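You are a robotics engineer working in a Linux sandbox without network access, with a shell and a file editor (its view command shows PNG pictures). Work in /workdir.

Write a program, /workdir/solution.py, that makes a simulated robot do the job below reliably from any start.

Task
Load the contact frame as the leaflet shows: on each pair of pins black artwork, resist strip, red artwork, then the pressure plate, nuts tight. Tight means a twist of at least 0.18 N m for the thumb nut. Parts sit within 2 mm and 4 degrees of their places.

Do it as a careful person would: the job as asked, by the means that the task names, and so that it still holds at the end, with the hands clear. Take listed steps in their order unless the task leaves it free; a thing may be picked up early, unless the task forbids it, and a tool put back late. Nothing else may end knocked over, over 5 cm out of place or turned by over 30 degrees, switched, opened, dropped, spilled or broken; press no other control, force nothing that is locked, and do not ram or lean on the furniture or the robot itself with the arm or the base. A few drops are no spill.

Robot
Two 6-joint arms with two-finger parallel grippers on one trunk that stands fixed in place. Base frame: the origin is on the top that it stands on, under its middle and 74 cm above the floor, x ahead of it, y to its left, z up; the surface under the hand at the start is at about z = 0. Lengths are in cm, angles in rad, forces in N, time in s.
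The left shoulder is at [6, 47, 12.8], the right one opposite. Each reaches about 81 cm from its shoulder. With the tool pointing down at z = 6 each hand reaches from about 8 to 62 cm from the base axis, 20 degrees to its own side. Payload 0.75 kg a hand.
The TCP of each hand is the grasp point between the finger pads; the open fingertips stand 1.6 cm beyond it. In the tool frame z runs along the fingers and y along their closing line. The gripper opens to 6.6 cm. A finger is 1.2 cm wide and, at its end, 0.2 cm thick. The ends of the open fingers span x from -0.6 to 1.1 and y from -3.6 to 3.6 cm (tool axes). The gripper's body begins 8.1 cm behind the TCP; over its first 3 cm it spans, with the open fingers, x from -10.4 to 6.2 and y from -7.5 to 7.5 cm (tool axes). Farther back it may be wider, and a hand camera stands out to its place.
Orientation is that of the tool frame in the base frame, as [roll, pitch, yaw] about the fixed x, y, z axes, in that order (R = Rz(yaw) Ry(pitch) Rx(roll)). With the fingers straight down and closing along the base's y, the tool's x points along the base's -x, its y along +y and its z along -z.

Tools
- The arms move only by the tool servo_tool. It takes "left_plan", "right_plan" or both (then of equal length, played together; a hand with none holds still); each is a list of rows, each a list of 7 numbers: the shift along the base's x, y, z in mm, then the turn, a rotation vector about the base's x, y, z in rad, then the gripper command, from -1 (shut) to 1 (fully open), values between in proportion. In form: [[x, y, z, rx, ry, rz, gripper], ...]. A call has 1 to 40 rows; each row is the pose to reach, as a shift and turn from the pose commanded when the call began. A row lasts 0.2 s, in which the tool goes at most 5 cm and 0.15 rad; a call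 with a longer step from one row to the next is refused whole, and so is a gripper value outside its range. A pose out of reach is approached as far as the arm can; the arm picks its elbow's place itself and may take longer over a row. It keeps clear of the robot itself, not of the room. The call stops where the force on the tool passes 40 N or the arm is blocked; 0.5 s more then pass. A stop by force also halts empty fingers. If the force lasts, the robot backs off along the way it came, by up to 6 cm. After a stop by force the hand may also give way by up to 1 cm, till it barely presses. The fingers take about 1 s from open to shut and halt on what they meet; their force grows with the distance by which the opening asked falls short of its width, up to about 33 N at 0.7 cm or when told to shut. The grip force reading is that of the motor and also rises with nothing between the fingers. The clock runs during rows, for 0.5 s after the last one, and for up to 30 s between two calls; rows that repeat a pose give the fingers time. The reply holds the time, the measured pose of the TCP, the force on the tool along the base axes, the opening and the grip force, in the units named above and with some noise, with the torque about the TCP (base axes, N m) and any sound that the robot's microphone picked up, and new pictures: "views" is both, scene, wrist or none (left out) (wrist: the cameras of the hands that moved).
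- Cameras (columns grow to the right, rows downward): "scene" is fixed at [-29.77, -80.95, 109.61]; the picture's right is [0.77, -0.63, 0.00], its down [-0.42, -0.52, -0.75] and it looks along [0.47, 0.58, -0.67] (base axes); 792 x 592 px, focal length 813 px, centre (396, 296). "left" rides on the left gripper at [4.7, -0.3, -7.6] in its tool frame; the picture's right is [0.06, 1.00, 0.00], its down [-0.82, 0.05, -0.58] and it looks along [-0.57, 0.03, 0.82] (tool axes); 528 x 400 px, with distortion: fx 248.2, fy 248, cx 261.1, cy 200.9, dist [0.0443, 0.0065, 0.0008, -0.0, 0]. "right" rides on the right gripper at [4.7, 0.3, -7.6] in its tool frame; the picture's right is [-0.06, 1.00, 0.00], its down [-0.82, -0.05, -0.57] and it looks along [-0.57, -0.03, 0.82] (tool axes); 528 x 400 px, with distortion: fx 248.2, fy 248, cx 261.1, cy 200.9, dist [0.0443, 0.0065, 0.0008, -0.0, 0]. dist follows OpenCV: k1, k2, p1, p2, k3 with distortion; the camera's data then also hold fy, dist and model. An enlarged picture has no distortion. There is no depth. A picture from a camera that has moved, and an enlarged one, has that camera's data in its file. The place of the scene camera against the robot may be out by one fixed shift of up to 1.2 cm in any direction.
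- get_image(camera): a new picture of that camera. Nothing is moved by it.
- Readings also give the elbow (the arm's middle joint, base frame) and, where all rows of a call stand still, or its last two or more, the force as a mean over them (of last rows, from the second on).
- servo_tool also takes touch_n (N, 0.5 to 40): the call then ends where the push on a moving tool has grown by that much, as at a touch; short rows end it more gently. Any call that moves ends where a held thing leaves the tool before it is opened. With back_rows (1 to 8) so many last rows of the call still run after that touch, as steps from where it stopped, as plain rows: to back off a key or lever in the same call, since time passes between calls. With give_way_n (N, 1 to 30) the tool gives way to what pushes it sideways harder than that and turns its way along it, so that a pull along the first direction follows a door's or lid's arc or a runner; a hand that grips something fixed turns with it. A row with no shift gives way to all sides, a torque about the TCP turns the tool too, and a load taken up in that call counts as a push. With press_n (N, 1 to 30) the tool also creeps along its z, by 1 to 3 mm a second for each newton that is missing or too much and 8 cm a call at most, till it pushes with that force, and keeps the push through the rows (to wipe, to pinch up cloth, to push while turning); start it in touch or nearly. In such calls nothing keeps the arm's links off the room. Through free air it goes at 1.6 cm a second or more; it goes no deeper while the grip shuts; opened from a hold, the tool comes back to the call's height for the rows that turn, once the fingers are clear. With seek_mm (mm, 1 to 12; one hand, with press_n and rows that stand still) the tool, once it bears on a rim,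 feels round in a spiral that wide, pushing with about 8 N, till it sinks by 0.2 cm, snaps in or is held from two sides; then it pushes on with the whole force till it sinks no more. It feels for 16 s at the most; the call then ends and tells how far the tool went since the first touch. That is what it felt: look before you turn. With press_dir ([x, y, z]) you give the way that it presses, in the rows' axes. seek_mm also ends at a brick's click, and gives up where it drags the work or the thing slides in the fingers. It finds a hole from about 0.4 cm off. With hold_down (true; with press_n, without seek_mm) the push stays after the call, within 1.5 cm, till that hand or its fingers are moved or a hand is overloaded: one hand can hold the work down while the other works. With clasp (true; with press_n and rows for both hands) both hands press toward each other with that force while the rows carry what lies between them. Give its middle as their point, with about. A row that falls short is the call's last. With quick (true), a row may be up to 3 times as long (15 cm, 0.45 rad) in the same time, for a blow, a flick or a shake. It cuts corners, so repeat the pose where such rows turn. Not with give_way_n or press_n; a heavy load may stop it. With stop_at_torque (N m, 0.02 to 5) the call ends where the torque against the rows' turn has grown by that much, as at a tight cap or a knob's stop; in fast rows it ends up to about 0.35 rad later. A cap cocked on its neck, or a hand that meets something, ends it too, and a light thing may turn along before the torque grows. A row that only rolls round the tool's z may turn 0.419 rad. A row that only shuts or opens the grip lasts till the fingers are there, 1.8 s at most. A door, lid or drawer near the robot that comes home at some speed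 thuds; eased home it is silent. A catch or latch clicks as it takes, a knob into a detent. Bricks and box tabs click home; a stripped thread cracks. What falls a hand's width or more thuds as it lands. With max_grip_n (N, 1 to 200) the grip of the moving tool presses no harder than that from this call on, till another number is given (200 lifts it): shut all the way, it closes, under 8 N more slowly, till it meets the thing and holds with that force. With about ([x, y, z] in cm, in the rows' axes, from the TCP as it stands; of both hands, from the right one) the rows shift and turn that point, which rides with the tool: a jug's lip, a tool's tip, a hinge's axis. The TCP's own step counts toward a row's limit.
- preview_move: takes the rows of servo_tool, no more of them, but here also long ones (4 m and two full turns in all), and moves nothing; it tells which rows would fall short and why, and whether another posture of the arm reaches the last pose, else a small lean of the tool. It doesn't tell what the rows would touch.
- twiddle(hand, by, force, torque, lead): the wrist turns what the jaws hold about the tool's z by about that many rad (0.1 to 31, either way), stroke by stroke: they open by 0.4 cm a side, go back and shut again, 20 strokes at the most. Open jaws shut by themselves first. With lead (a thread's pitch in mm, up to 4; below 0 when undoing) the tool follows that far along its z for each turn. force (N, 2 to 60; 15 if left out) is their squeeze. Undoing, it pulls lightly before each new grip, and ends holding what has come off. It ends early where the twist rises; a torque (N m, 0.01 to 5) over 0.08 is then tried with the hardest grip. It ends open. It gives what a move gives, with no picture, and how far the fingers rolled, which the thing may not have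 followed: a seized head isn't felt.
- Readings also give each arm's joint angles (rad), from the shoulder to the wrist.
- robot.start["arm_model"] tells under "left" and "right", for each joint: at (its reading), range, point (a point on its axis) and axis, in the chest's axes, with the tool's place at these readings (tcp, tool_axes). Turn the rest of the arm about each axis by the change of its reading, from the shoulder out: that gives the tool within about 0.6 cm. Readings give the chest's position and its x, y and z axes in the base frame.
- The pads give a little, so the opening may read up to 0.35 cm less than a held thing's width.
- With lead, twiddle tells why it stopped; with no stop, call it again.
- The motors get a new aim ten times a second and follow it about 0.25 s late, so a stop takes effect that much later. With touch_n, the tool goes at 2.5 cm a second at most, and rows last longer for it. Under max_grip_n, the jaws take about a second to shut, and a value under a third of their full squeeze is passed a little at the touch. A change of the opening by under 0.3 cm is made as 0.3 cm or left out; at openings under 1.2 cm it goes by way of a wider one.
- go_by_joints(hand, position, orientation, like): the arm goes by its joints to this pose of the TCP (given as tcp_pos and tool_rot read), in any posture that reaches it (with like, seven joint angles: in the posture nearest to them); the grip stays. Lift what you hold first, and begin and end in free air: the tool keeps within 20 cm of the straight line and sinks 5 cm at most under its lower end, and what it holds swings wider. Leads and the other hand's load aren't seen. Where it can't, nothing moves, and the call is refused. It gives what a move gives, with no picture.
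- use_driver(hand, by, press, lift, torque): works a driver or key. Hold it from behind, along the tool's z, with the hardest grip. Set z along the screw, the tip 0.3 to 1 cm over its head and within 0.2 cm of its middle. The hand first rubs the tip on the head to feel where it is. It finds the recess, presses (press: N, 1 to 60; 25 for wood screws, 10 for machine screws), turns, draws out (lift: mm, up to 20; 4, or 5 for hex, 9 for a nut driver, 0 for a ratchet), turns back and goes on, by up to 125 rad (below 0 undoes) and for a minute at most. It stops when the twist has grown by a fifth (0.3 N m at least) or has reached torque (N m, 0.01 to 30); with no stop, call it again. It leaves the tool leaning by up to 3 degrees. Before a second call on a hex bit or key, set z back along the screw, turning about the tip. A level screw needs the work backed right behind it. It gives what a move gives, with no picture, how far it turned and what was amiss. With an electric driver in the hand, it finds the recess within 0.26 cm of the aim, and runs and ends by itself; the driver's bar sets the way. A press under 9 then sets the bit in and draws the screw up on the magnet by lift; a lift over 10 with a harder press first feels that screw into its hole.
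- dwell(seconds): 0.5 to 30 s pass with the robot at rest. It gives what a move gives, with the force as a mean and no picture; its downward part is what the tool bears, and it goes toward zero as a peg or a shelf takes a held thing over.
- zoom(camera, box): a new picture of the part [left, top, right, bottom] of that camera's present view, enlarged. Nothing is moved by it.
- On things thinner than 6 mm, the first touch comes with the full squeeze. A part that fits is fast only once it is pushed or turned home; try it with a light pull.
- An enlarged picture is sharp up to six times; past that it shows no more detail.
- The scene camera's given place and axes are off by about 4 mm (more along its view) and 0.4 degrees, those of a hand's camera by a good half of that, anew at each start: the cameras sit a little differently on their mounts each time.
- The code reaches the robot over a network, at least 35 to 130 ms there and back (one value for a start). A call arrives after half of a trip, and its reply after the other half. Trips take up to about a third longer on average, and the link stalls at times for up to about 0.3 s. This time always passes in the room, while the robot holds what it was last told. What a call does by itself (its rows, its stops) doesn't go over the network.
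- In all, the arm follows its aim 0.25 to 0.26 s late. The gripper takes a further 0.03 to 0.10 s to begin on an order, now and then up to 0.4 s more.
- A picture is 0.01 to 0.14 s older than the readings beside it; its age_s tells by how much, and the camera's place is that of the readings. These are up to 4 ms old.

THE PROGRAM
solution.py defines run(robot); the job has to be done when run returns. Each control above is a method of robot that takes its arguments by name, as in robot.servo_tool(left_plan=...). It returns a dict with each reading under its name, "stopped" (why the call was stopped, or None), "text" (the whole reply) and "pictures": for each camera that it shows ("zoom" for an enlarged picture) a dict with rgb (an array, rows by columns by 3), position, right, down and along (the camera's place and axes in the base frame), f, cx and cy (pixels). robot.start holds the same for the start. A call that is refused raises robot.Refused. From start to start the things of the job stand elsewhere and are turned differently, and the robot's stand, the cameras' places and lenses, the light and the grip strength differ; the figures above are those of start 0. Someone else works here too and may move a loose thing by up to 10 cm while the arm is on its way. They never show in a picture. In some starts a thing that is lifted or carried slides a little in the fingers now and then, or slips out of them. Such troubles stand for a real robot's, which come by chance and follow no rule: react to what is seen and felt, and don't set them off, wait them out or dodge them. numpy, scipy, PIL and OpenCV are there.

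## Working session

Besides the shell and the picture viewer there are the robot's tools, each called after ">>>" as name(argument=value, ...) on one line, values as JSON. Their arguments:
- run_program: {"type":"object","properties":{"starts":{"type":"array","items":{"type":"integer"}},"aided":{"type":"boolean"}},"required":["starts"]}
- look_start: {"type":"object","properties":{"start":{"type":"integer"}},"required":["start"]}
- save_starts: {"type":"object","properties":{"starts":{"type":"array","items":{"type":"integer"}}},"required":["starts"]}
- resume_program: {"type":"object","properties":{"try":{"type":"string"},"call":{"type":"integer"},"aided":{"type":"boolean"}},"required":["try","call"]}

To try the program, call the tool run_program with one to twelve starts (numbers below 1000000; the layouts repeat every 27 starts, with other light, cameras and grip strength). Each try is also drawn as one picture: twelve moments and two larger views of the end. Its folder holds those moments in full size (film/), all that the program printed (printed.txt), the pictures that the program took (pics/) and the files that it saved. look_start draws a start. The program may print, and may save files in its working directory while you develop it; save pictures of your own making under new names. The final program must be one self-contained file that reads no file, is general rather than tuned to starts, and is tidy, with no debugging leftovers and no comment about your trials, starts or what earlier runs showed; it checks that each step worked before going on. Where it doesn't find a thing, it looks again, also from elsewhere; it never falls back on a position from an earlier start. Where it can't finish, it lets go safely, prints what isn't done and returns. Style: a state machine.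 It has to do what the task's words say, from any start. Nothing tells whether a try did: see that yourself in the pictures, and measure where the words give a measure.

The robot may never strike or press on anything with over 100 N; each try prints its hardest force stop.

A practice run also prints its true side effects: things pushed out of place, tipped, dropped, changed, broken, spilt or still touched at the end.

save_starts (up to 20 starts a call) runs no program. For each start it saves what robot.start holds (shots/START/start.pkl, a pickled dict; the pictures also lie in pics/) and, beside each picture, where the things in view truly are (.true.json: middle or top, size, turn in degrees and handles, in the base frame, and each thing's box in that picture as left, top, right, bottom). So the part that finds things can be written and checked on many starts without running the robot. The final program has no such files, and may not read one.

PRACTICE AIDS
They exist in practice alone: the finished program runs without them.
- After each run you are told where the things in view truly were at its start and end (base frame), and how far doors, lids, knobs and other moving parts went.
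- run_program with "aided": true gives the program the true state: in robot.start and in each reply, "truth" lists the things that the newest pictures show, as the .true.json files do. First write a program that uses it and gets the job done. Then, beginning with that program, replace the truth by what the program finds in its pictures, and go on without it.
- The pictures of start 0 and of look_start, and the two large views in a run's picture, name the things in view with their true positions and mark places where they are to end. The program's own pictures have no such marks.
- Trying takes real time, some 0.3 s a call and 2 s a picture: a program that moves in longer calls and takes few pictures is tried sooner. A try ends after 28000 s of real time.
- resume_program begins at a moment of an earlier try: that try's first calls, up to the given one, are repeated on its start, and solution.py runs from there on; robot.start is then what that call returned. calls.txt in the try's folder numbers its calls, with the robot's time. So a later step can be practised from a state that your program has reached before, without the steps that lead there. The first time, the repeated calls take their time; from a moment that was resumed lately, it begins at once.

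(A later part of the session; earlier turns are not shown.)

>>> run_program(starts=[1000,1001,1002,1003,1004,1005,1006,1007,1008,1009,1010,1011])

```text
start 1000: the program ran to its end; ended at 1210 s after 954 calls; force stops 0; side effects: none; picture: runs/091_start1000/film.png
truly, at the start (base frame, cm): register pin middle [23.0, 50.1, 2.1], turned 76.0 degrees; register pin middle [22.0, 46.2, 2.1], turned 76.0 degrees; register pin middle [21.1, 42.3, 2.1], turned 76.0 degrees; register pin middle [20.1, 38.4, 2.1], turned 76.0 degrees; bottom artwork middle [32.6, 41.4, 1.6], turned 0.0 degrees; resist strip middle [48.6, 41.5, 1.5], turned 0.0 degrees; top artwork middle [40.6, 41.4, 1.6], turned 0.0 degrees; bottom artwork middle [38.1, -4.8, 1.6], turned -8.0 degrees; resist strip middle [30.2, -3.6, 1.5], turned -8.0 degrees; top artwork middle [46.0, -6.0, 1.6], turned -8.0 degrees; pressure plate middle [46.1, 19.2, 1.7], turned -90.0 degrees; thumb nut middle [34.1, -15.4, 0.8], turned -124.0 degrees; thumb nut middle [16.7, -3.8, 0.8], turned 78.0 degrees; leaflet middle [59.9, -51.0, 13.3], turned -90.0 degrees; spacer sleeve middle [42.5, -33.0, 1.6], turned 90.0 degrees; spacer sleeve middle [36.5, -33.0, 1.6], turned 90.0 degrees
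truly, at the end (base frame, cm): register pin middle [25.4, 24.0, 2.9], turned 11.0 degrees; register pin middle [25.4, 14.0, 2.9], turned 16.0 degrees; register pin middle [36.6, 14.0, 2.9], turned 47.0 degrees; register pin middle [36.6, 24.0, 2.9], turned 79.0 degrees; bottom artwork middle [31.0, 23.9, 2.5], turned -90.0 degrees; resist strip middle [31.0, 23.9, 2.8], turned -90.0 degrees; top artwork middle [31.0, 23.9, 3.0], turned 90.0 degrees; resist strip middle [31.1, 13.9, 2.8], turned -90.0 degrees; top artwork middle [31.1, 13.9, 3.0], turned -90.0 degrees; pressure plate middle [31.0, 18.9, 4.9], turned 90.0 degrees; thumb nut middle [31.0, 29.0, 4.8], turned 152.0 degrees; thumb nut middle [31.0, 9.0, 4.8], turned 45.0 degrees; artwork rest middle [40.6, 41.4, 0.7], turned -90.0 degrees; register pin holder middle [21.7, 44.2, 0.7], turned -103.0 degrees; spacer sleeve middle [30.5, -33.0, 1.6], turned 90.0 degrees; spacer sleeve middle [36.5, -33.0, 1.6], turned 90.0 degrees
PICK: the pressure plate is not seen at [45.3 17.9  0. ]
The contact frame is loaded and its nuts are tight.

start 1001: the program ran to its end; ended at 1198 s after 923 calls; force stops 0; side effects: none; picture: runs/091_start1001/film.png
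truly, at the start (base frame, cm): register pin middle [18.3, 41.0, 2.1], turned 75.0 degrees; register pin middle [17.3, 37.2, 2.1], turned 75.0 degrees; register pin middle [16.2, 33.3, 2.1], turned 75.0 degrees; register pin middle [15.2, 29.5, 2.1], turned 75.0 degrees; bottom artwork middle [32.7, 39.4, 1.6], turned -1.0 degrees; resist strip middle [48.7, 39.2, 1.5], turned -1.0 degrees; top artwork middle [40.7, 39.3, 1.6], turned -1.0 degrees; bottom artwork middle [39.8, -6.3, 1.6], turned -19.0 degrees; resist strip middle [32.3, -3.7, 1.5], turned -19.0 degrees; top artwork middle [47.4, -8.9, 1.6], turned -19.0 degrees; pressure plate middle [46.3, 16.3, 1.7], turned -94.0 degrees; thumb nut middle [9.8, -4.4, 0.8], turned -136.0 degrees; thumb nut middle [15.8, 14.4, 0.8], turned -17.0 degrees; leaflet middle [59.9, -51.0, 13.3], turned -90.0 degrees; spacer sleeve middle [42.5, -33.0, 1.6], turned 90.0 degrees; spacer sleeve middle [36.5, -33.0, 1.6], turned 90.0 degrees
truly, at the end (base frame, cm): register pin middle [25.4, 13.9, 2.9], turned 41.0 degrees; register pin middle [36.6, 14.0, 2.9], turned 79.0 degrees; register pin middle [25.4, 24.0, 2.9], turned 135.0 degrees; register pin middle [36.6, 24.0, 2.9], turned 101.0 degrees; bottom artwork middle [31.0, 23.9, 2.5], turned -90.0 degrees; resist strip middle [31.0, 23.9, 2.8], turned 90.0 degrees; top artwork middle [31.0, 13.9, 3.0], turned 90.0 degrees; bottom artwork middle [31.0, 13.9, 2.6], turned 90.0 degrees; resist strip middle [31.1, 13.9, 2.8], turned -90.0 degrees; top artwork middle [31.0, 23.9, 3.0], turned 90.0 degrees; pressure plate middle [31.0, 19.0, 4.9], turned 90.0 degrees; thumb nut middle [31.0, 29.0, 4.8], turned -76.0 degrees; thumb nut middle [31.0, 9.0, 4.8], turned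 9.0 degrees; artwork rest middle [40.7, 39.3, 0.7], turned -91.0 degrees; spacer sleeve middle [30.5, -33.0, 1.6], turned 90.0 degrees; spacer sleeve middle [36.5, -33.0, 1.6], turned 90.0 degrees
The contact frame is loaded and its nuts are tight.

start 1002: the program ran to its end; ended at 1182 s after 952 calls; force stops 0; side effects: none; picture: runs/091_start1002/film.png
truly, at the start (base frame, cm): register pin middle [18.6, 36.6, 2.1], turned 90.0 degrees; register pin middle [18.6, 32.6, 2.1], turned 90.0 degrees; register pin middle [18.5, 28.6, 2.1], turned 90.0 degrees; register pin middle [18.5, 24.6, 2.1], turned 90.0 degrees; bottom artwork middle [32.5, 43.4, 1.6], turned 2.0 degrees; resist strip middle [48.5, 44.1, 1.5], turned 2.0 degrees; top artwork middle [40.5, 43.8, 1.6], turned 2.0 degrees; bottom artwork middle [40.1, -6.0, 1.6], turned 5.0 degrees; resist strip middle [32.1, -6.7, 1.5], turned 5.0 degrees; top artwork middle [48.1, -5.3, 1.6], turned 5.0 degrees; pressure plate middle [46.4, 16.5, 1.7], turned -85.0 degrees; thumb nut middle [24.7, -15.3, 0.8], turned 8.0 degrees; thumb nut middle [14.9, 16.2, 0.8], turned -157.0 degrees; leaflet middle [59.9, -51.0, 13.3], turned -90.0 degrees; spacer sleeve middle [42.5, -33.0, 1.6], turned 90.0 degrees; spacer sleeve middle [36.5, -33.0, 1.6], turned 90.0 degrees
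truly, at the end (base frame, cm): register pin middle [25.4, 14.0, 2.9], turned 79.0 degrees; register pin middle [36.6, 14.0, 2.9], turned 136.0 degrees; register pin middle [25.4, 24.0, 2.9], turned 140.0 degrees; register pin middle [36.6, 24.0, 2.9], turned 146.0 degrees; bottom artwork middle [31.0, 23.9, 2.5], turned 90.0 degrees; resist strip middle [31.0, 23.9, 2.8], turned 90.0 degrees; top artwork middle [30.9, 23.9, 3.0], turned 90.0 degrees; resist strip middle [31.0, 14.0, 2.8], turned -90.0 degrees; top artwork middle [31.1, 13.9, 3.0], turned -90.0 degrees; pressure plate middle [31.0, 18.9, 4.9], turned 90.0 degrees; thumb nut middle [30.9, 29.0, 4.8], turned 178.0 degrees; thumb nut middle [31.0, 9.0, 4.8], turned -164.0 degrees; artwork rest middle [40.5, 43.8, 0.7], turned -88.0 degrees; spacer sleeve middle [30.5, -33.0, 1.6], turned 90.0 degrees; spacer sleeve middle [36.5, -33.0, 1.6], turned 90.0 degrees; spacer sleeve middle [42.5, -33.0, 1.6], turned 90.0 degrees
The contact frame is loaded and its nuts are tight.

start 1003: the program ran to its end; ended at 1126 s after 874 calls; force stops 0; side effects: none; picture: runs/091_start1003/film.png
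truly, at the start (base frame, cm): register pin middle [20.2, 48.8, 2.1], turned 103.0 degrees; register pin middle [21.1, 44.9, 2.1], turned 103.0 degrees; register pin middle [21.9, 41.0, 2.1], turned 103.0 degrees; register pin middle [22.8, 37.1, 2.1], turned 103.0 degrees; bottom artwork middle [35.9, 40.6, 1.6], turned 10.0 degrees; resist strip middle [51.7, 43.4, 1.5], turned 10.0 degrees; top artwork middle [43.8, 42.0, 1.6], turned 10.0 degrees; bottom artwork middle [41.1, -4.9, 1.6], turned 2.0 degrees; resist strip middle [33.1, -5.2, 1.5], turned 2.0 degrees; top artwork middle [49.1, -4.5, 1.6], turned 2.0 degrees; pressure plate middle [47.5, 18.6, 1.7], turned -86.0 degrees; thumb nut middle [17.3, 12.4, 0.8], turned 166.0 degrees; thumb nut middle [26.2, -16.1, 0.8], turned 107.0 degrees; leaflet middle [59.9, -51.0, 13.3], turned -90.0 degrees; spacer sleeve middle [42.5, -33.0, 1.6], turned 90.0 degrees; spacer sleeve middle [36.5, -33.0, 1.6], turned 90.0 degrees
truly, at the end (base frame, cm): register pin middle [25.4, 14.0, 2.9], turned 40.0 degrees; register pin middle [36.6, 14.0, 2.9], turned 56.0 degrees; register pin middle [25.4, 24.0, 2.9], turned 79.0 degrees; register pin middle [36.6, 24.0, 2.9], turned 137.0 degrees; bottom artwork middle [31.0, 23.9, 2.5], turned 90.0 degrees; resist strip middle [31.0, 23.9, 2.8], turned -90.0 degrees; top artwork middle [31.0, 23.9, 3.0], turned 90.0 degrees; bottom artwork middle [31.1, 13.9, 2.6], turned 90.0 degrees; resist strip middle [31.0, 13.9, 2.8], turned -90.0 degrees; top artwork middle [31.1, 13.9, 3.0], turned -90.0 degrees; pressure plate middle [31.0, 18.9, 4.9], turned 90.0 degrees; thumb nut middle [31.0, 9.0, 4.8], turned -167.0 degrees; thumb nut middle [31.0, 29.0, 4.8], turned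 -106.0 degrees; register pin holder middle [21.2, 42.9, 0.7], turned -77.0 degrees; artwork rest middle [43.8, 42.0, 0.7], turned -80.0 degrees; spacer sleeve middle [30.5, -33.0, 1.6], turned 90.0 degrees
The contact frame is loaded and its nuts are tight.

start 1004: the program ran to its end; ended at 1150 s after 882 calls; force stops 0; side effects: none; picture: runs/091_start1004/film.png
truly, at the start (base frame, cm): register pin middle [14.8, 35.0, 2.1], turned 60.0 degrees; register pin middle [12.8, 31.5, 2.1], turned 60.0 degrees; register pin middle [10.7, 28.1, 2.1], turned 60.0 degrees; register pin middle [8.7, 24.6, 2.1], turned 60.0 degrees; bottom artwork middle [40.6, 40.1, 1.6], turned -3.0 degrees; resist strip middle [56.6, 39.4, 1.5], turned -3.0 degrees; top artwork middle [48.6, 39.8, 1.6], turned -3.0 degrees; bottom artwork middle [35.4, -4.0, 1.6], turned -13.0 degrees; resist strip middle [27.6, -2.3, 1.5], turned -13.0 degrees; top artwork middle [43.2, -5.8, 1.6], turned -13.0 degrees; pressure plate middle [46.1, 17.1, 1.7], turned -85.0 degrees; thumb nut middle [19.1, -8.7, 0.8], turned -65.0 degrees; thumb nut middle [18.5, 17.3, 0.8], turned -60.0 degrees; leaflet middle [59.9, -51.0, 13.3], turned -90.0 degrees; spacer sleeve middle [42.5, -33.0, 1.6], turned 90.0 degrees; spacer sleeve middle [36.5, -33.0, 1.6], turned 90.0 degrees
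truly, at the end (base frame, cm): register pin middle [25.2, 14.1, 2.9], turned 56.0 degrees; register pin middle [36.4, 14.0, 2.9], turned 78.0 degrees; register pin middle [25.3, 24.1, 2.9], turned 46.0 degrees; register pin middle [36.5, 24.0, 2.9], turned 32.0 degrees; bottom artwork middle [30.9, 24.0, 2.5], turned 89.0 degrees; resist strip middle [30.9, 24.0, 2.8], turned -91.0 degrees; top artwork middle [30.9, 24.0, 3.0], turned 89.0 degrees; bottom artwork middle [30.9, 14.1, 2.6], turned -91.0 degrees; resist strip middle [30.8, 14.1, 2.8], turned -91.0 degrees; top artwork middle [30.8, 14.1, 3.0], turned -91.0 degrees; pressure plate middle [30.8, 19.1, 4.9], turned 89.0 degrees; thumb nut middle [31.0, 29.1, 4.8], turned 86.0 degrees; thumb nut middle [30.7, 9.1, 4.8], turned 26.0 degrees; spacer sleeve middle [30.5, -33.0, 1.6], turned 90.0 degrees; spacer sleeve middle [36.5, -33.0, 1.6], turned 90.0 degrees; spacer sleeve middle [24.5, -33.0, 1.6], turned 90.0 degrees
The contact frame is loaded and its nuts are tight.

start 1005: the program ran to its end; ended at 1360 s after 1019 calls; force stops 0; side effects: none; picture: runs/091_start1005/film.png
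truly, at the start (base frame, cm): register pin middle [17.0, 37.3, 2.1], turned 99.0 degrees; register pin middle [17.6, 33.4, 2.1], turned 99.0 degrees; register pin middle [18.2, 29.4, 2.1], turned 99.0 degrees; register pin middle [18.8, 25.4, 2.1], turned 99.0 degrees; bottom artwork middle [33.4, 41.2, 1.6], turned 8.0 degrees; resist strip middle [49.2, 43.3, 1.5], turned 8.0 degrees; top artwork middle [41.3, 42.3, 1.6], turned 8.0 degrees; bottom artwork middle [42.9, -4.7, 1.6], turned -9.0 degrees; resist strip middle [35.0, -3.4, 1.5], turned -9.0 degrees; top artwork middle [50.8, -6.0, 1.6], turned -9.0 degrees; pressure plate middle [47.3, 19.4, 1.7], turned -83.0 degrees; thumb nut middle [19.7, -2.2, 0.8], turned 83.0 degrees; thumb nut middle [36.5, -15.8, 0.8], turned 133.0 degrees; leaflet middle [59.9, -51.0, 13.3], turned -90.0 degrees; spacer sleeve middle [42.5, -33.0, 1.6], turned 90.0 degrees; spacer sleeve middle [36.5, -33.0, 1.6], turned 90.0 degrees
truly, at the end (base frame, cm): register pin middle [25.4, 14.0, 2.9], turned 79.0 degrees; register pin middle [36.6, 14.0, 2.9], turned 140.0 degrees; register pin middle [25.4, 24.0, 2.9], turned 137.0 degrees; register pin middle [36.6, 24.1, 2.9], turned 146.0 degrees; bottom artwork middle [31.0, 24.1, 2.5], turned -90.0 degrees; resist strip middle [31.0, 24.1, 2.8], turned 90.0 degrees; top artwork middle [31.0, 24.1, 3.0], turned 90.0 degrees; resist strip middle [31.0, 14.0, 2.8], turned -90.0 degrees; top artwork middle [31.1, 14.0, 3.0], turned -90.0 degrees; pressure plate middle [31.0, 19.1, 4.9], turned 90.0 degrees; thumb nut middle [31.0, 9.0, 4.8], turned 110.0 degrees; thumb nut middle [30.9, 29.0, 4.8], turned 57.0 degrees; artwork rest middle [41.3, 42.3, 0.7], turned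 -82.0 degrees; spacer sleeve middle [30.5, -33.0, 1.6], turned 90.0 degrees; spacer sleeve middle [36.5, -33.0, 1.6], turned 90.0 degrees; spacer sleeve middle [42.5, -33.0, 1.6], turned 90.0 degrees
The contact frame is loaded and its nuts are tight.

start 1006: the program ran to its end; ended at 1265 s after 1031 calls; force stops 0; side effects: none; picture: runs/091_start1006/film.png
truly, at the start (base frame, cm): register pin middle [23.6, 50.7, 2.1], turned 87.0 degrees; register pin middle [23.4, 46.7, 2.1], turned 87.0 degrees; register pin middle [23.2, 42.7, 2.1], turned 87.0 degrees; register pin middle [23.0, 38.7, 2.1], turned 87.0 degrees; bottom artwork middle [32.6, 40.2, 1.6], turned 8.0 degrees; resist strip middle [48.4, 42.5, 1.5], turned 8.0 degrees; top artwork middle [40.5, 41.4, 1.6], turned 8.0 degrees; bottom artwork middle [35.6, -8.5, 1.6], turned 4.0 degrees; resist strip middle [27.6, -9.0, 1.5], turned 4.0 degrees; top artwork middle [43.6, -8.0, 1.6], turned 4.0 degrees; pressure plate middle [11.9, 24.1, 1.7], turned 81.0 degrees; thumb nut middle [46.3, 22.3, 0.8], turned -134.0 degrees; thumb nut middle [20.1, 0.4, 0.8], turned -176.0 degrees; leaflet middle [59.9, -51.0, 13.3], turned -90.0 degrees; spacer sleeve middle [42.5, -33.0, 1.6], turned 90.0 degrees; spacer sleeve middle [36.5, -33.0, 1.6], turned 90.0 degrees
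truly, at the end (base frame, cm): register pin middle [36.6, 14.0, 2.9], turned 34.0 degrees; register pin middle [25.4, 14.0, 2.9], turned 34.0 degrees; register pin middle [25.4, 24.0, 2.9], turned 41.0 degrees; register pin middle [36.6, 24.0, 2.9], turned 79.0 degrees; bottom artwork middle [31.0, 23.9, 2.5], turned -90.0 degrees; resist strip middle [31.0, 23.9, 2.8], turned 90.0 degrees; top artwork middle [31.0, 23.9, 3.0], turned 90.0 degrees; bottom artwork middle [31.1, 14.1, 2.6], turned 90.0 degrees; resist strip middle [31.1, 14.1, 2.8], turned -90.0 degrees; top artwork middle [31.1, 14.1, 3.0], turned -90.0 degrees; pressure plate middle [30.9, 19.0, 4.9], turned 90.0 degrees; thumb nut middle [31.0, 29.0, 4.8], turned 72.0 degrees; thumb nut middle [31.0, 9.0, 4.8], turned -169.0 degrees; artwork rest middle [40.5, 41.4, 0.7], turned -82.0 degrees; register pin holder middle [23.1, 44.7, 0.7], turned -93.0 degrees; spacer sleeve middle [30.5, -33.0, 1.6], turned 90.0 degrees
CHECK: the pressure plate is not in its place
PICK: the thumb nut is not seen at [18.8 -0.6  0. ]
SCREW: the left hand is held off [29.7  8.   6.1]
The contact frame is loaded and its nuts are tight.

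start 1007: the program ran to its end; ended at 1103 s after 902 calls; force stops 0; side effects: none; picture: runs/091_start1007/film.png
truly, at the start (base frame, cm): register pin middle [18.6, 39.1, 2.1], turned 58.0 degrees; register pin middle [16.5, 35.7, 2.1], turned 58.0 degrees; register pin middle [14.4, 32.3, 2.1], turned 58.0 degrees; register pin middle [12.3, 28.9, 2.1], turned 58.0 degrees; bottom artwork middle [41.8, 41.5, 1.6], turned -1.0 degrees; resist strip middle [57.8, 41.3, 1.5], turned -1.0 degrees; top artwork middle [49.8, 41.4, 1.6], turned -1.0 degrees; bottom artwork middle [40.5, -4.5, 1.6], turned 0.0 degrees; resist strip middle [32.5, -4.5, 1.5], turned 0.0 degrees; top artwork middle [48.5, -4.5, 1.6], turned 0.0 degrees; pressure plate middle [48.1, 20.4, 1.7], turned -89.0 degrees; thumb nut middle [14.7, 11.4, 0.8], turned -53.0 degrees; thumb nut middle [40.5, -14.8, 0.8], turned -136.0 degrees; leaflet middle [59.9, -51.0, 13.3], turned -90.0 degrees; spacer sleeve middle [42.5, -33.0, 1.6], turned 90.0 degrees; spacer sleeve middle [36.5, -33.0, 1.6], turned 90.0 degrees
truly, at the end (base frame, cm): register pin middle [25.4, 14.0, 2.9], turned 34.0 degrees; register pin middle [36.6, 14.0, 2.9], turned 56.0 degrees; register pin middle [25.4, 24.0, 2.9], turned 58.0 degrees; register pin middle [36.6, 24.0, 2.9], turned 56.0 degrees; bottom artwork middle [30.9, 24.0, 2.5], turned 90.0 degrees; resist strip middle [30.9, 24.0, 2.8], turned -90.0 degrees; top artwork middle [30.9, 24.0, 3.0], turned 90.0 degrees; bottom artwork middle [31.0, 14.0, 2.6], turned -90.0 degrees; resist strip middle [31.1, 13.9, 2.8], turned -90.0 degrees; top artwork middle [31.0, 13.9, 3.0], turned -90.0 degrees; pressure plate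 middle [30.9, 19.0, 4.9], turned 90.0 degrees; thumb nut middle [31.0, 9.0, 4.8], turned -44.0 degrees; thumb nut middle [30.9, 29.0, 4.8], turned 163.0 degrees; spacer sleeve middle [30.5, -33.0, 1.6], turned 90.0 degrees; spacer sleeve middle [36.5, -33.0, 1.6], turned 90.0 degrees; spacer sleeve middle [24.5, -33.0, 1.6], turned 90.0 degrees
PICK: the left hand is held off [48.7 -6.1  1.9]
The contact frame is loaded and its nuts are tight.

start 1008: the program ran to its end; ended at 1210 s after 940 calls; force stops 0; side effects: none; picture: runs/091_start1008/film.png
truly, at the start (base frame, cm): register pin middle [25.0, 50.9, 2.1], turned 77.0 degrees; register pin middle [24.1, 47.0, 2.1], turned 77.0 degrees; register pin middle [23.2, 43.1, 2.1], turned 77.0 degrees; register pin middle [22.3, 39.2, 2.1], turned 77.0 degrees; bottom artwork middle [34.3, 44.6, 1.6], turned 5.0 degrees; resist strip middle [50.3, 45.9, 1.5], turned 5.0 degrees; top artwork middle [42.3, 45.2, 1.6], turned 5.0 degrees; bottom artwork middle [45.5, -7.5, 1.6], turned -10.0 degrees; resist strip middle [37.7, -6.1, 1.5], turned -10.0 degrees; top artwork middle [53.4, -8.9, 1.6], turned -10.0 degrees; pressure plate middle [47.8, 19.6, 1.7], turned -90.0 degrees; thumb nut middle [13.8, 15.2, 0.8], turned 44.0 degrees; thumb nut middle [24.5, -0.1, 0.8], turned -151.0 degrees; leaflet middle [59.9, -51.0, 13.3], turned -90.0 degrees; spacer sleeve middle [42.5, -33.0, 1.6], turned 90.0 degrees; spacer sleeve middle [36.5, -33.0, 1.6], turned 90.0 degrees
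truly, at the end (base frame, cm): register pin middle [36.6, 24.0, 2.9], turned 29.0 degrees; register pin middle [25.4, 24.0, 2.9], turned 32.0 degrees; register pin middle [25.4, 14.0, 2.9], turned 34.0 degrees; register pin middle [36.6, 14.0, 2.9], turned 56.0 degrees; bottom artwork middle [31.0, 24.0, 2.5], turned 90.0 degrees; resist strip middle [31.1, 24.0, 2.8], turned -90.0 degrees; top artwork middle [31.0, 24.0, 3.0], turned 90.0 degrees; bottom artwork middle [31.0, 14.0, 2.6], turned -90.0 degrees; resist strip middle [31.0, 14.0, 2.8], turned -90.0 degrees; top artwork middle [31.0, 14.0, 3.0], turned 90.0 degrees; pressure plate middle [31.0, 19.0, 4.9], turned 90.0 degrees; thumb nut middle [31.0, 29.0, 4.8], turned -33.0 degrees; thumb nut middle [31.0, 9.0, 4.8], turned -130.0 degrees; register pin holder middle [23.7, 45.1, 0.7], turned -103.0 degrees; artwork rest middle [42.3, 45.2, 0.7], turned -85.0 degrees; spacer sleeve middle [30.5, -33.0, 1.6], turned 90.0 degrees
The contact frame is loaded and its nuts are tight.

start 1009: the program ran to its end; ended at 1188 s after 946 calls; force stops 0; side effects: none; picture: runs/091_start1009/film.png
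truly, at the start (base frame, cm): register pin middle [17.9, 40.8, 2.1], turned 76.0 degrees; register pin middle [16.9, 37.0, 2.1], turned 76.0 degrees; register pin middle [16.0, 33.1, 2.1], turned 76.0 degrees; register pin middle [15.0, 29.2, 2.1], turned 76.0 degrees; bottom artwork middle [32.2, 42.5, 1.6], turned 6.0 degrees; resist strip middle [48.1, 44.1, 1.5], turned 6.0 degrees; top artwork middle [40.2, 43.3, 1.6], turned 6.0 degrees; bottom artwork middle [38.3, -4.4, 1.6], turned -10.0 degrees; resist strip middle [30.4, -2.9, 1.5], turned -10.0 degrees; top artwork middle [46.2, -5.8, 1.6], turned -10.0 degrees; pressure plate middle [46.5, 19.7, 1.7], turned -96.0 degrees; thumb nut middle [10.0, 16.2, 0.8], turned -85.0 degrees; thumb nut middle [19.5, -12.2, 0.8], turned -151.0 degrees; leaflet middle [59.9, -51.0, 13.3], turned -90.0 degrees; spacer sleeve middle [42.5, -33.0, 1.6], turned 90.0 degrees; spacer sleeve middle [36.5, -33.0, 1.6], turned 90.0 degrees
truly, at the end (base frame, cm): register pin middle [25.4, 14.0, 2.9], turned 45.0 degrees; register pin middle [36.6, 14.0, 2.9], turned 79.0 degrees; register pin middle [25.4, 24.0, 2.9], turned 79.0 degrees; register pin middle [36.6, 24.0, 2.9], turned 101.0 degrees; bottom artwork middle [31.0, 23.9, 2.5], turned -90.0 degrees; resist strip middle [31.0, 23.9, 2.8], turned 90.0 degrees; top artwork middle [31.1, 23.9, 3.0], turned -90.0 degrees; bottom artwork middle [31.0, 14.0, 2.6], turned -90.0 degrees; resist strip middle [31.0, 14.0, 2.8], turned -90.0 degrees; top artwork middle [31.0, 14.0, 3.0], turned -90.0 degrees; pressure plate middle [30.9, 18.9, 4.9], turned 90.0 degrees; thumb nut middle [31.0, 9.0, 4.8], turned -147.0 degrees; thumb nut middle [31.0, 29.0, 4.8],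 turned 24.0 degrees; artwork rest middle [40.2, 43.3, 0.7], turned -84.0 degrees; spacer sleeve middle [30.5, -33.0, 1.6], turned 90.0 degrees; spacer sleeve middle [36.5, -33.0, 1.6], turned 90.0 degrees
PLACE: the left hand is held off [30.8  7.3  7.6]
The contact frame is loaded and its nuts are tight.

start 1010: the program ran to its end; ended at 1190 s after 1023 calls; force stops 0; side effects: none; picture: runs/091_start1010/film.png
truly, at the start (base frame, cm): register pin middle [23.2, 46.8, 2.1], turned 70.0 degrees; register pin middle [21.8, 43.1, 2.1], turned 70.0 degrees; register pin middle [20.5, 39.3, 2.1], turned 70.0 degrees; register pin middle [19.1, 35.5, 2.1], turned 70.0 degrees; bottom artwork middle [31.9, 42.0, 1.6], turned -5.0 degrees; resist strip middle [47.9, 40.6, 1.5], turned -5.0 degrees; top artwork middle [39.9, 41.3, 1.6], turned -5.0 degrees; bottom artwork middle [35.1, -3.2, 1.6], turned -9.0 degrees; resist strip middle [27.2, -1.9, 1.5], turned -9.0 degrees; top artwork middle [42.9, -4.5, 1.6], turned -9.0 degrees; pressure plate middle [46.7, 18.3, 1.7], turned -93.0 degrees; thumb nut middle [25.9, -13.4, 0.8], turned 24.0 degrees; thumb nut middle [15.8, 9.2, 0.8], turned 46.0 degrees; leaflet middle [59.9, -51.0, 13.3], turned -90.0 degrees; spacer sleeve middle [42.5, -33.0, 1.6], turned 90.0 degrees; spacer sleeve middle [36.5, -33.0, 1.6], turned 90.0 degrees
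truly, at the end (base frame, cm): register pin middle [36.6, 23.9, 2.9], turned 34.0 degrees; register pin middle [25.4, 14.0, 2.9], turned 34.0 degrees; register pin middle [36.6, 14.0, 2.9], turned 56.0 degrees; register pin middle [25.4, 24.0, 2.9], turned 56.0 degrees; bottom artwork middle [31.0, 23.9, 2.5], turned -90.0 degrees; resist strip middle [31.0, 24.0, 2.8], turned 90.0 degrees; top artwork middle [31.0, 24.0, 3.0], turned -90.0 degrees; bottom artwork middle [31.1, 14.1, 2.6], turned -90.0 degrees; resist strip middle [31.1, 14.1, 2.8], turned -90.0 degrees; top artwork middle [31.1, 14.0, 3.0], turned -90.0 degrees; pressure plate middle [31.0, 18.9, 4.9], turned 90.0 degrees; thumb nut middle [31.0, 29.0, 4.8], turned -163.0 degrees; thumb nut middle [31.0, 9.0, 4.8], turned 30.0 degrees; artwork rest middle [39.9, 41.3, 0.7], turned -95.0 degrees; register pin holder middle [21.3, 41.0, 0.7], turned -109.0 degrees; spacer sleeve middle [30.5, -33.0, 1.6], turned 90.0 degrees
The contact frame is loaded and its nuts are tight.

start 1011: the program ran to its end; ended at 1118 s after 896 calls; force stops 0; side effects: none; picture: runs/091_start1011/film.png
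truly, at the start (base frame, cm): register pin middle [20.6, 48.9, 2.1], turned 80.0 degrees; register pin middle [19.9, 44.9, 2.1], turned 80.0 degrees; register pin middle [19.2, 41.0, 2.1], turned 80.0 degrees; register pin middle [18.5, 37.0, 2.1], turned 80.0 degrees; bottom artwork middle [32.3, 42.4, 1.6], turned 3.0 degrees; resist strip middle [48.3, 43.1, 1.5], turned 3.0 degrees; top artwork middle [40.3, 42.8, 1.6], turned 3.0 degrees; bottom artwork middle [40.3, -2.3, 1.6], turned 3.0 degrees; resist strip middle [32.3, -2.8, 1.5], turned 3.0 degrees; top artwork middle [48.3, -1.8, 1.6], turned 3.0 degrees; pressure plate middle [48.3, 21.4, 1.7], turned -89.0 degrees; thumb nut middle [18.5, -15.0, 0.8], turned -88.0 degrees; thumb nut middle [26.1, -14.1, 0.8], turned -47.0 degrees; leaflet middle [59.9, -51.0, 13.3], turned -90.0 degrees; spacer sleeve middle [42.5, -33.0, 1.6], turned 90.0 degrees; spacer sleeve middle [36.5, -33.0, 1.6], turned 90.0 degrees
truly, at the end (base frame, cm): register pin middle [25.4, 24.0, 2.9], turned 33.0 degrees; register pin middle [25.4, 14.0, 2.9], turned 34.0 degrees; register pin middle [36.6, 14.0, 2.9], turned 56.0 degrees; register pin middle [36.6, 24.0, 2.9], turned 92.0 degrees; bottom artwork middle [31.0, 24.0, 2.5], turned -90.0 degrees; resist strip middle [31.0, 23.9, 2.8], turned 90.0 degrees; top artwork middle [31.0, 24.0, 3.0], turned 90.0 degrees; bottom artwork middle [31.1, 14.0, 2.6], turned -90.0 degrees; resist strip middle [31.0, 14.0, 2.8], turned -90.0 degrees; top artwork middle [31.0, 14.1, 3.0], turned -90.0 degrees; pressure plate middle [31.0, 19.0, 4.9], turned 90.0 degrees; thumb nut middle [31.0, 29.0, 4.8], turned 107.0 degrees; thumb nut middle [31.0, 9.0, 4.8], turned 140.0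 degrees; artwork rest middle [40.3, 42.8, 0.7], turned -87.0 degrees; spacer sleeve middle [30.5, -33.0, 1.6], turned 90.0 degrees; register pin holder middle [19.5, 43.0, 0.7], turned -99.0 degrees
The contact frame is loaded and its nuts are tight.
```

View /workdir/runs/091_start1006/film.png

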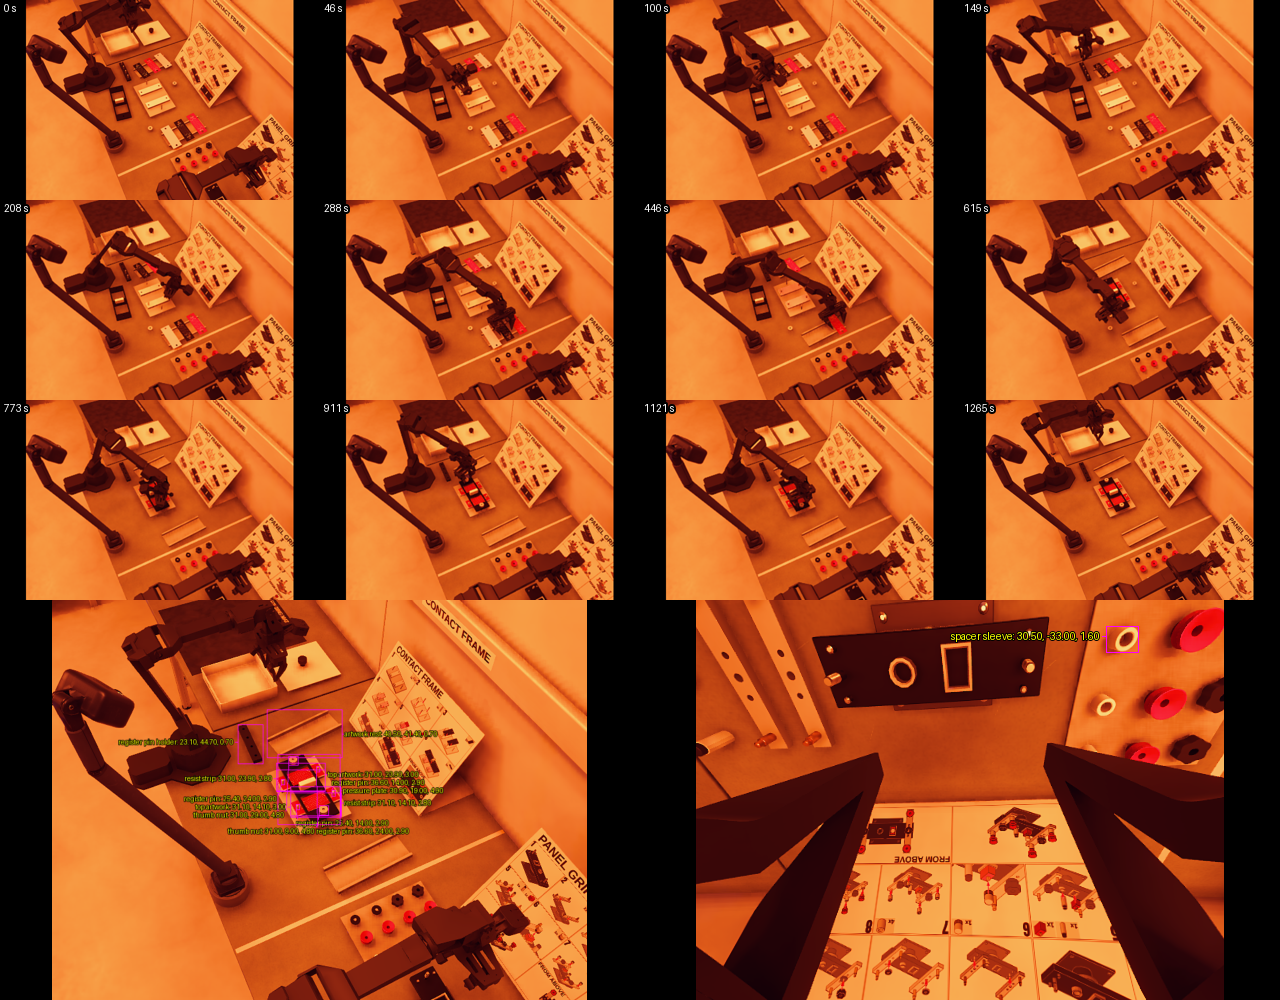

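```bash
cd /workdir; cat /tmp/fshift.py; cat tw.py; python3 /tmp/fshift.py runs/090_start184 runs/090_start189 runs/088_start160 2>&1 | tail -30
```

```text
import re,glob,sys
import numpy as np
for r in sys.argv[1:]:
  for f in sorted(glob.glob(f'runs/{r}_start*/log.txt')):
    st=None
    for l in open(f):
        m=re.match(r'\[\d+\] ([A-Z_]+) t=.*',l)
        if m: st=m[0][:80];name=m[1]
        m=re.search(r'fit (d\d+) Frame s(\S+) v(\S+) d(\d+) \[([^\]]*)\] \[([^\]]*)\]',l)
        if m and name!='CALIBRATE':
            t=np.array(m[5].split(),float); a=np.array(m[6].split(),float)
            if np.abs(t[:2]).max()>0.22 or abs(a[2])>0.7: print(f.split('/')[1],st,'|',l.strip())
import sys,re,glob
for r in sys.argv[1:]:
  for f in sorted(glob.glob(f'runs/{r}_start*/log.txt')):
    out=[];cur=[]
    for l in open(f):
        m=re.search(r'roll .* tw (\S+) open (\S+) \[\s*(\S+)\s+(\S+)\s+([\d.]+)',l)
        if m: cur.append([float(m[1]),float(m[2]),float(m[5]),None])
        m=re.search(r'knurl \S+ truth (\S+)',l)
        if m and cur and m[1] not in('[]','None'): cur[-1][3]=float(m[1])
        if 'set_fingers (0' in l: cur=[]
        m=re.search(r'tighten (\d\S*)',l)
        if m:
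            y=[c[3] for c in cur if c[3] is not None]
            d=sum((b-a+180)%360-180 for a,b in zip(y,y[1:]))
            out.append('%.2f n%d z%.2f>%.2f d%.0f'%(float(m[1]),len(cur),cur[0][2],cur[-1][2],d))
    print(f.split('/')[1],' | '.join(out))
```

View /workdir/start0/pics/000_scene.png

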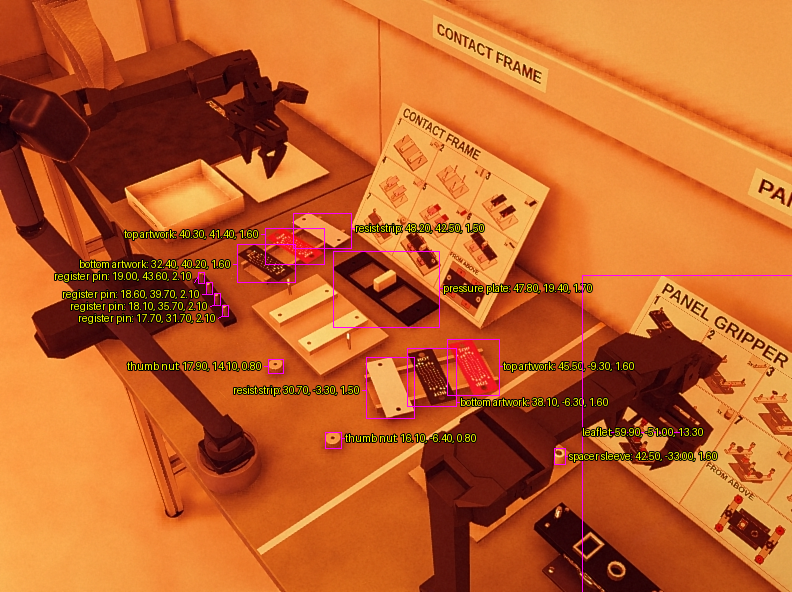

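```bash
cd /workdir; python3 tw.py 090 089 088 | cut -c1-220; for s in 090_start184 090_start189; do echo == $s; awk '/SCREW t/{f=1} f' runs/$s/log.txt | grep -E "SCREW|Frame|tighten|INSPECT" | cut -c1-130; done
```

```text
090_start180 0.39 n6 z4.49>4.43 d-8 | 0.37 n22 z4.54>4.42 d-83 | 0.29 n4 z4.62>4.51 d0 | 0.41 n4 z4.36>4.29 d0
090_start181 0.36 n4 z4.32>4.16 d-1 | 0.29 n11 z4.74>4.74 d-33 | 0.26 n5 z4.50>4.39 d-1 | 0.35 n7 z4.41>4.34 d-15 | 0.42 n1 z4.47>4.47 d0
090_start182 0.32 n5 z4.43>4.37 d-6 | 0.33 n5 z4.47>4.42 d-7 | 0.27 n4 z4.34>4.26 d0 | 0.29 n3 z4.56>4.55 d-1 | 0.20 n4 z4.42>4.32 d0 | 0.26 n4 z4.56>4.48 d0 | 0.37 n3 z4.48>4.43 d-1 | 0.23 n4 z4.36>4.30 d0 | 0.33 n3 z4.
090_start183 0.34 n5 z4.45>4.36 d-5 | 0.39 n15 z4.59>4.53 d-52 | 0.41 n4 z4.50>4.40 d0
090_start184 0.38 n6 z4.36>4.32 d-10 | 0.35 n13 z4.48>4.42 d-46 | 0.33 n4 z4.50>4.42 d0
090_start185 0.41 n4 z4.57>4.50 d-1 | 0.21 n19 z4.48>4.36 d-73 | 0.35 n13 z4.53>4.40 d-34 | 0.37 n4 z4.28>4.23 d-1
090_start186 0.28 n3 z4.47>4.46 d-1 | 0.24 n4 z4.37>4.26 d0 | 0.32 n4 z4.50>4.43 d-1 | 0.28 n35 z4.67>4.39 d-156 | 0.27 n4 z4.67>4.56 d-1 | 0.24 n4 z4.58>4.48 d-1 | 0.28 n3 z4.33>4.27 d0 | 0.16 n4 z4.39>4.29 d0 | 0.29 n4
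090_start187 0.35 n6 z4.48>4.35 d-6 | 0.42 n22 z4.54>4.41 d-98 | 0.36 n4 z4.45>4.43 d0
090_start188 0.44 n4 z4.50>4.46 d-9 | 0.40 n13 z4.50>4.49 d-41 | 0.37 n4 z4.39>4.33 d0
090_start189 0.32 n4 z4.28>4.21 d-2 | 0.32 n4 z4.52>4.45 d0 | 0.33 n4 z4.39>4.34 d0
090_start190 0.28 n4 z4.38>4.28 d-1 | 0.35 n4 z4.54>4.48 d-3 | 0.33 n15 z4.51>4.35 d-53 | 0.20 n4 z4.54>4.46 d0 | 0.32 n4 z4.34>4.22 d0
090_start191 0.41 n7 z4.49>4.39 d-15 | 0.44 n10 z4.64>4.61 d-40 | 0.34 n4 z4.36>4.27 d0
089_start109 0.25 n5 z4.51>4.42 d-4 | 0.40 n6 z4.46>4.37 d-10 | 0.31 n7 z4.47>4.37 d-17 | 0.47 n2 z4.56>4.53 d0
089_start163 0.40 n3 z4.52>4.48 d-1 | 0.45 n5 z4.40>4.35 d-9 | 0.38 n3 z4.60>4.56 d0
089_start170 0.21 n4 z4.42>4.34 d0 | 0.38 n4 z4.44>4.35 d-2 | 0.38 n10 z4.57>4.44 d-27 | 0.39 n3 z4.49>4.49 d0
089_start171 0.29 n5 z4.50>4.43 d-4 | 0.28 n4 z4.51>4.44 d0 | 0.32 n5 z4.60>4.53 d-6 | 0.32 n5 z4.38>4.30 d-8 | 0.44 n2 z4.46>4.45 d0
089_start172 0.38 n8 z4.47>4.37 d-12 | 0.38 n13 z4.51>4.50 d-44 | 0.36 n4 z4.41>4.31 d-1
089_start173 0.40 n5 z4.38>4.32 d-6 | 0.43 n22 z4.73>4.60 d-89 | 0.49 n4 z4.47>4.39 d0
089_start174 0.33 n5 z4.40>4.31 d-5 | 0.41 n44 z4.34>4.17 d-183 | 0.33 n4 z4.36>4.21 d0
089_start175 0.38 n10 z4.51>4.34 d-21 | 0.36 n9 z4.65>4.51 d-21 | 0.24 n4 z4.40>4.32 d0 | 0.38 n4 z4.57>4.49 d0
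089_start176 0.40 n5 z4.45>4.32 d-1 | 0.29 n32 z4.64>4.48 d-135 | 0.35 n8 z4.63>4.54 d-20 | 0.35 n4 z4.55>4.48 d0
089_start177 0.44 n5 z4.41>4.36 d-10 | 0.44 n11 z4.35>4.28 d-36 | 0.33 n4 z4.52>4.43 d0
089_start178 0.41 n8 z4.38>4.39 d-18 | 0.44 n24 z4.57>4.54 d-103 | 0.28 n4 z4.48>4.41 d0 | 0.33 n4 z4.33>4.24 d0
089_start179 0.32 n6 z4.42>4.36 d-5 | 0.36 n11 z4.70>4.65 d-34 | 0.32 n4 z4.42>4.34 d0
088_start147 0.38 n4 z4.41>4.33 d-1 | 0.38 n28 z4.56>4.47 d-107 | 0.25 n4 z4.49>4.37 d-1 | 0.41 n4 z4.50>4.41 d0
088_start159 0.41 n9 z4.52>4.47 d-24 | 0.38 n24 z4.39>4.23 d-83 | 0.46 n1 z4.50>4.50 d0
088_start160 0.26 n4 z4.37>4.26 d-1 | 0.32 n4 z4.42>4.30 d0 | 0.26 n8 z4.37>4.31 d-23 | 0.18 n4 z4.39>4.31 d0 | 0.30 n7 z4.50>4.46 d-15 | 0.31 n3 z4.52>4.48 d0 | 0.31 n4 z4.38>4.30 d-3 | 0.26 n4 z4.62>4.57 d-6 | 0.28 n4 
088_start161 0.45 n5 z4.43>4.41 d-12 | 0.35 n14 z4.53>4.52 d-43 | 0.33 n4 z4.46>4.39 d0
088_start162 0.53 n7 z4.41>4.38 d-15 | 0.40 n13 z4.53>4.38 d-35 | 0.41 n3 z4.53>4.51 d0
088_start163 0.41 n6 z4.44>4.33 d-9 | 0.25 n4 z4.43>4.32 d-1 | 0.28 n7 z4.61>4.52 d-17 | 0.20 n4 z4.25>4.11 d0 | 0.28 n4 z4.39>4.24 d0 | 0.22 n4 z4.53>4.44 d0 | 0.35 n4 z4.64>4.50 d0 | 0.38 n8 z4.33>4.24 d-16
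088_start164 0.36 n8 z4.49>4.45 d-21 | 0.30 n14 z4.72>4.61 d-42 | 0.32 n9 z4.54>4.40 d-20 | 0.23 n4 z4.40>4.28 d0 | 0.42 n3 z4.46>4.39 d0
088_start165 0.25 n4 z4.47>4.35 d-3 | 0.38 n6 z4.31>4.27 d-10 | 0.35 n18 z4.47>4.39 d-66 | 0.37 n3 z4.49>4.49 d-1
088_start166 0.47 n4 z4.33>4.31 d-7 | 0.44 n8 z4.59>4.57 d-26 | 0.50 n4 z4.45>4.38 d0
088_start167 0.32 n6 z4.48>4.37 d-6 | 0.43 n22 z4.46>4.40 d-92 | 0.34 n3 z4.45>4.45 d-1
088_start168 0.43 n4 z4.45>4.44 d-12 | 0.47 n7 z4.61>4.59 d-22 | 0.42 n4 z4.57>4.52 d0
088_start169 0.21 n3 z4.42>4.35 d-1 | 0.24 n4 z4.36>4.26 d0 | 0.21 n4 z4.43>4.38 d-1 | 0.23 n11 z4.55>4.41 d-32 | 0.29 n7 z4.64>4.54 d-12 | 0.26 n3 z4.55>4.52 d-2 | 0.25 n4 z4.52>4.47 d0 | 0.19 n4 z4.38>4.29 d0 | 0.28 n4
== 090_start184
[583] SCREW t=584 left  
[587]    fit d124 Frame s0.72 v0.84 d25 [-0.08  0.02 -0.04] [ 0.03 -0.02 -0.1 ]
[656] SCREW t=751 left  
[660]    fit d133 Frame s0.76 v0.85 d25 [ 0.03 -0.03 -0.05] [-0.02  0.01 -0.17]
[725]    tighten None
[742]    tighten None
[760]    tighten None
[788]    tighten 0.3847363848870242
[790] SCREW t=980 left  
[795]    fit d144 Frame s0.77 v0.88 d25 [-0.04  0.02 -0.04] [0.02 0.04 0.11]
[818]    tighten None
[857]    tighten 0.34560028339838206
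[859] SCREW t=1052 left  
[863]    fit d148 Frame s0.74 v0.89 d25 [-0.12  0.05 -0.04] [-0.01 -0.   -0.48]
[885]    tighten 0.3253002756601988
[887] INSPECT t=1077 left  
[892]    fit d151 Frame s0.74 v0.84 d25 [ 0.03 -0.   -0.03] [ 0.02  0.02 -0.12]
== 090_start189
[646] SCREW t=704 left  
[650]    fit d138 Frame s0.75 v0.77 d25 [-0.07 -0.05  0.01] [ 0.02 -0.03 -0.11]
[729] SCREW t=894 left  
[734]    fit d148 Frame s0.76 v0.77 d25 [ 0.04  0.   -0.02] [ 0.04 -0.04  0.06]
[808]    tighten None
[829]    tighten None
[850]    tighten 0.3227923046252982
[852] SCREW t=1120 left  
[857]    fit d159 Frame s0.76 v0.77 d25 [-0.03 -0.01  0.  ] [ 0.02 -0.05 -0.04]
[888]    tighten None
[907]    tighten 0.31737410626614043
[909] SCREW t=1186 left  
[913]    fit d163 Frame s0.75 v0.77 d25 [-0.09  0.08 -0.01] [ 0.01 -0.04 -0.53]
[936]    tighten 0.32931973385797253
[938] INSPECT t=1212 left  
[943]    fit d166 Frame s0.73 v0.77 d25 [-0.01 -0.04 -0.03] [ 0.04 -0.04  0.04]
```

```bash
cd /workdir; awk -F'[][]' '$2>=880 && $2<=910' runs/090_start189/log.txt | grep -v preview | cut -c1-130; echo; awk -F'[][]' '$2>=818 && $2<=859' runs/090_start184/log.txt | grep -E "roll|settle|set_f|sight|tighten" | cut -c1-130; echo; awk '/SCREW t/{f=1} f' runs/088_start160/log.txt | grep -E "SCREW|Frame|tighten|INSPECT" | cut -c1-130
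```

```text
[880]    knurl 0.0 truth -118.0
[881]    roll 2.18 q6 2.20 tw 0.13 open 2.44 [29.97  8.05  4.48]
[882]    knurl 0.3 truth -123.0
[883]    roll 2.09 q6 2.11 tw 0.12 open 2.44 [29.98  8.03  4.49]
[884]    knurl 0.5 truth -128.0
[885]    roll 2.01 q6 2.02 tw 0.12 open 2.43 [29.97  8.02  4.49]
[886]    knurl 1.1 truth -132.0
[887]    roll 1.92 q6 1.94 tw 0.12 open 2.43 [29.97  8.01  4.46]
[888]    knurl 1.4 truth -137.0
[888]    tighten None
[889]    roll -2.65 q6 -2.63 tw 0.16 open 2.37 [30.3   7.83  3.98]
[890]    set_fingers (4.8, None) -> 4.77 tips[30.28  7.78  4.01]
[894]    fit d162 Nut s0.86 v1.00 d10 [-0.54 -0.14  0.07] [-0.1   0.05 -0.  ]
[894]    sight nut at [29.79  8.07  4.  ]
[895]    settle miss 0.03 0.11
[896]    set_fingers (0, 200) -> 2.5 tips[29.81  7.86  4.58]
[899]    knurl -2.3 truth 70.0
[900]    roll 2.55 q6 2.56 tw 0.10 open 2.49 [29.78  8.08  4.52]
[901]    knurl 3.1 truth 70.0
[902]    roll 2.46 q6 2.47 tw 0.07 open 2.46 [29.79  8.07  4.47]
[903]    knurl -6.6 truth 70.0
[904]    roll 2.36 q6 2.38 tw 0.24 open 2.44 [29.8   8.06  4.43]
[905]    knurl -1.8 truth 70.0
[906]    roll 2.28 q6 2.30 tw 0.32 open 2.44 [29.76  7.97  4.45]
[907]    knurl 2.4 truth 70.0
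[907]    tighten 0.31737410626614043
[908]    set_fingers (4.8, None) -> 4.75 tips[29.72  7.75  4.46]
[909] SCREW t=1186 left  
[910]    first_allowed left n23 k0 cost0.0 tips[30.1 17.3 15. ] head-30 lean15

[818]    tighten None
[819]    roll -2.65 q6 -1.71 tw -0.20 open 2.39 [29.91  9.04  4.44]
[820]    set_fingers (4.8, None) -> 4.83 tips[30.13  9.11  4.45]
[824]    sight nut at [29.92  9.    4.08]
[827]    settle miss 0.06 0.08
[828]    set_fingers (0, 200) -> 2.47 tips[29.93  8.85  4.52]
[832]    roll 2.56 q6 2.58 tw 0.14 open 2.43 [29.93  9.19  4.48]
[834]    roll 2.48 q6 2.50 tw 0.23 open 2.43 [29.94  9.2   4.45]
[836]    roll 2.40 q6 2.42 tw 0.24 open 2.43 [29.95  9.2   4.44]
[838]    roll 2.32 q6 2.34 tw 0.20 open 2.43 [29.96  9.2   4.44]
[840]    roll 2.23 q6 2.25 tw 0.23 open 2.43 [29.97  9.18  4.43]
[842]    roll 2.15 q6 2.18 tw 0.26 open 2.43 [29.97  9.18  4.43]
[844]    roll 2.07 q6 2.11 tw 0.25 open 2.43 [29.99  9.16  4.4 ]
[846]    roll 2.00 q6 2.03 tw 0.26 open 2.43 [29.98  9.15  4.42]
[848]    roll 1.92 q6 1.95 tw 0.28 open 2.43 [29.97  9.13  4.42]
[850]    roll 1.85 q6 1.88 tw 0.31 open 2.43 [29.99  9.13  4.41]
[852]    roll 1.77 q6 1.81 tw 0.29 open 2.43 [29.99  9.13  4.39]
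[854]    roll 1.71 q6 1.74 tw 0.33 open 2.43 [29.91  9.19  4.4 ]
[856]    roll 1.63 q6 1.67 tw 0.35 open 2.47 [29.81  9.2   4.42]
[857]    tighten 0.34560028339838206
[858]    set_fingers (4.8, None) -> 4.75 tips[29.58  9.26  4.53]

[684] SCREW t=684 left  
[688]    fit d135 Frame s0.79 v0.79 d25 [-0.06 -0.03 -0.02] [ 0.01  0.01 -0.18]
[745] SCREW t=846 left  
[750]    fit d144 Frame s0.78 v0.77 d25 [-0.02  0.04 -0.04] [-0.    0.01  0.08]
[812]    tighten None
[829]    tighten None
[845]    tighten None
[869]    tighten 0.25789455363657565
[888]    tighten 0.3150938041236304
[890] SCREW t=1092 left  
[895]    fit d156 Frame s0.80 v0.78 d25 [-0.03 -0.05 -0.02] [ 0.02 -0.02  0.02]
[914]    tighten None
[943]    tighten 0.2627282090159845
[964]    tighten 0.1829285822400791
[989]    tighten 0.3031968704393948
[991] SCREW t=1184 left  
[995]    fit d162 Frame s0.80 v0.80 d25 [-0.16  0.12 -0.03] [ 0.   -0.02 -1.09]
[1017]    tighten 0.31395286635940806
[1019] SCREW t=1209 left  
[1024]    fit d165 Frame s0.80 v0.80 d25 [ 0.   -0.01 -0.01] [-0.01 -0.04 -0.  ]
[1047]    tighten 0.30803738467959285
[1065]    tighten 0.264982562298481
[1083]    tighten 0.2817454917062299
[1085] SCREW t=1259 left  
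[1090]    fit d170 Frame s0.82 v0.82 d25 [ 0.01  0.01 -0.04] [-0.01 -0.01 -0.02]
[1110]    tighten 0.22586338343623313
[1129]    tighten 0.21147850533609283
[1147]    tighten 0.19972876112168295
[1165]    tighten 0.36319428017910743
[1167] INSPECT t=1320 left  
[1172]    fit d176 Frame s0.76 v0.78 d25 [-0.06  0.03 -0.02] [-0.   -0.01  0.09]
```

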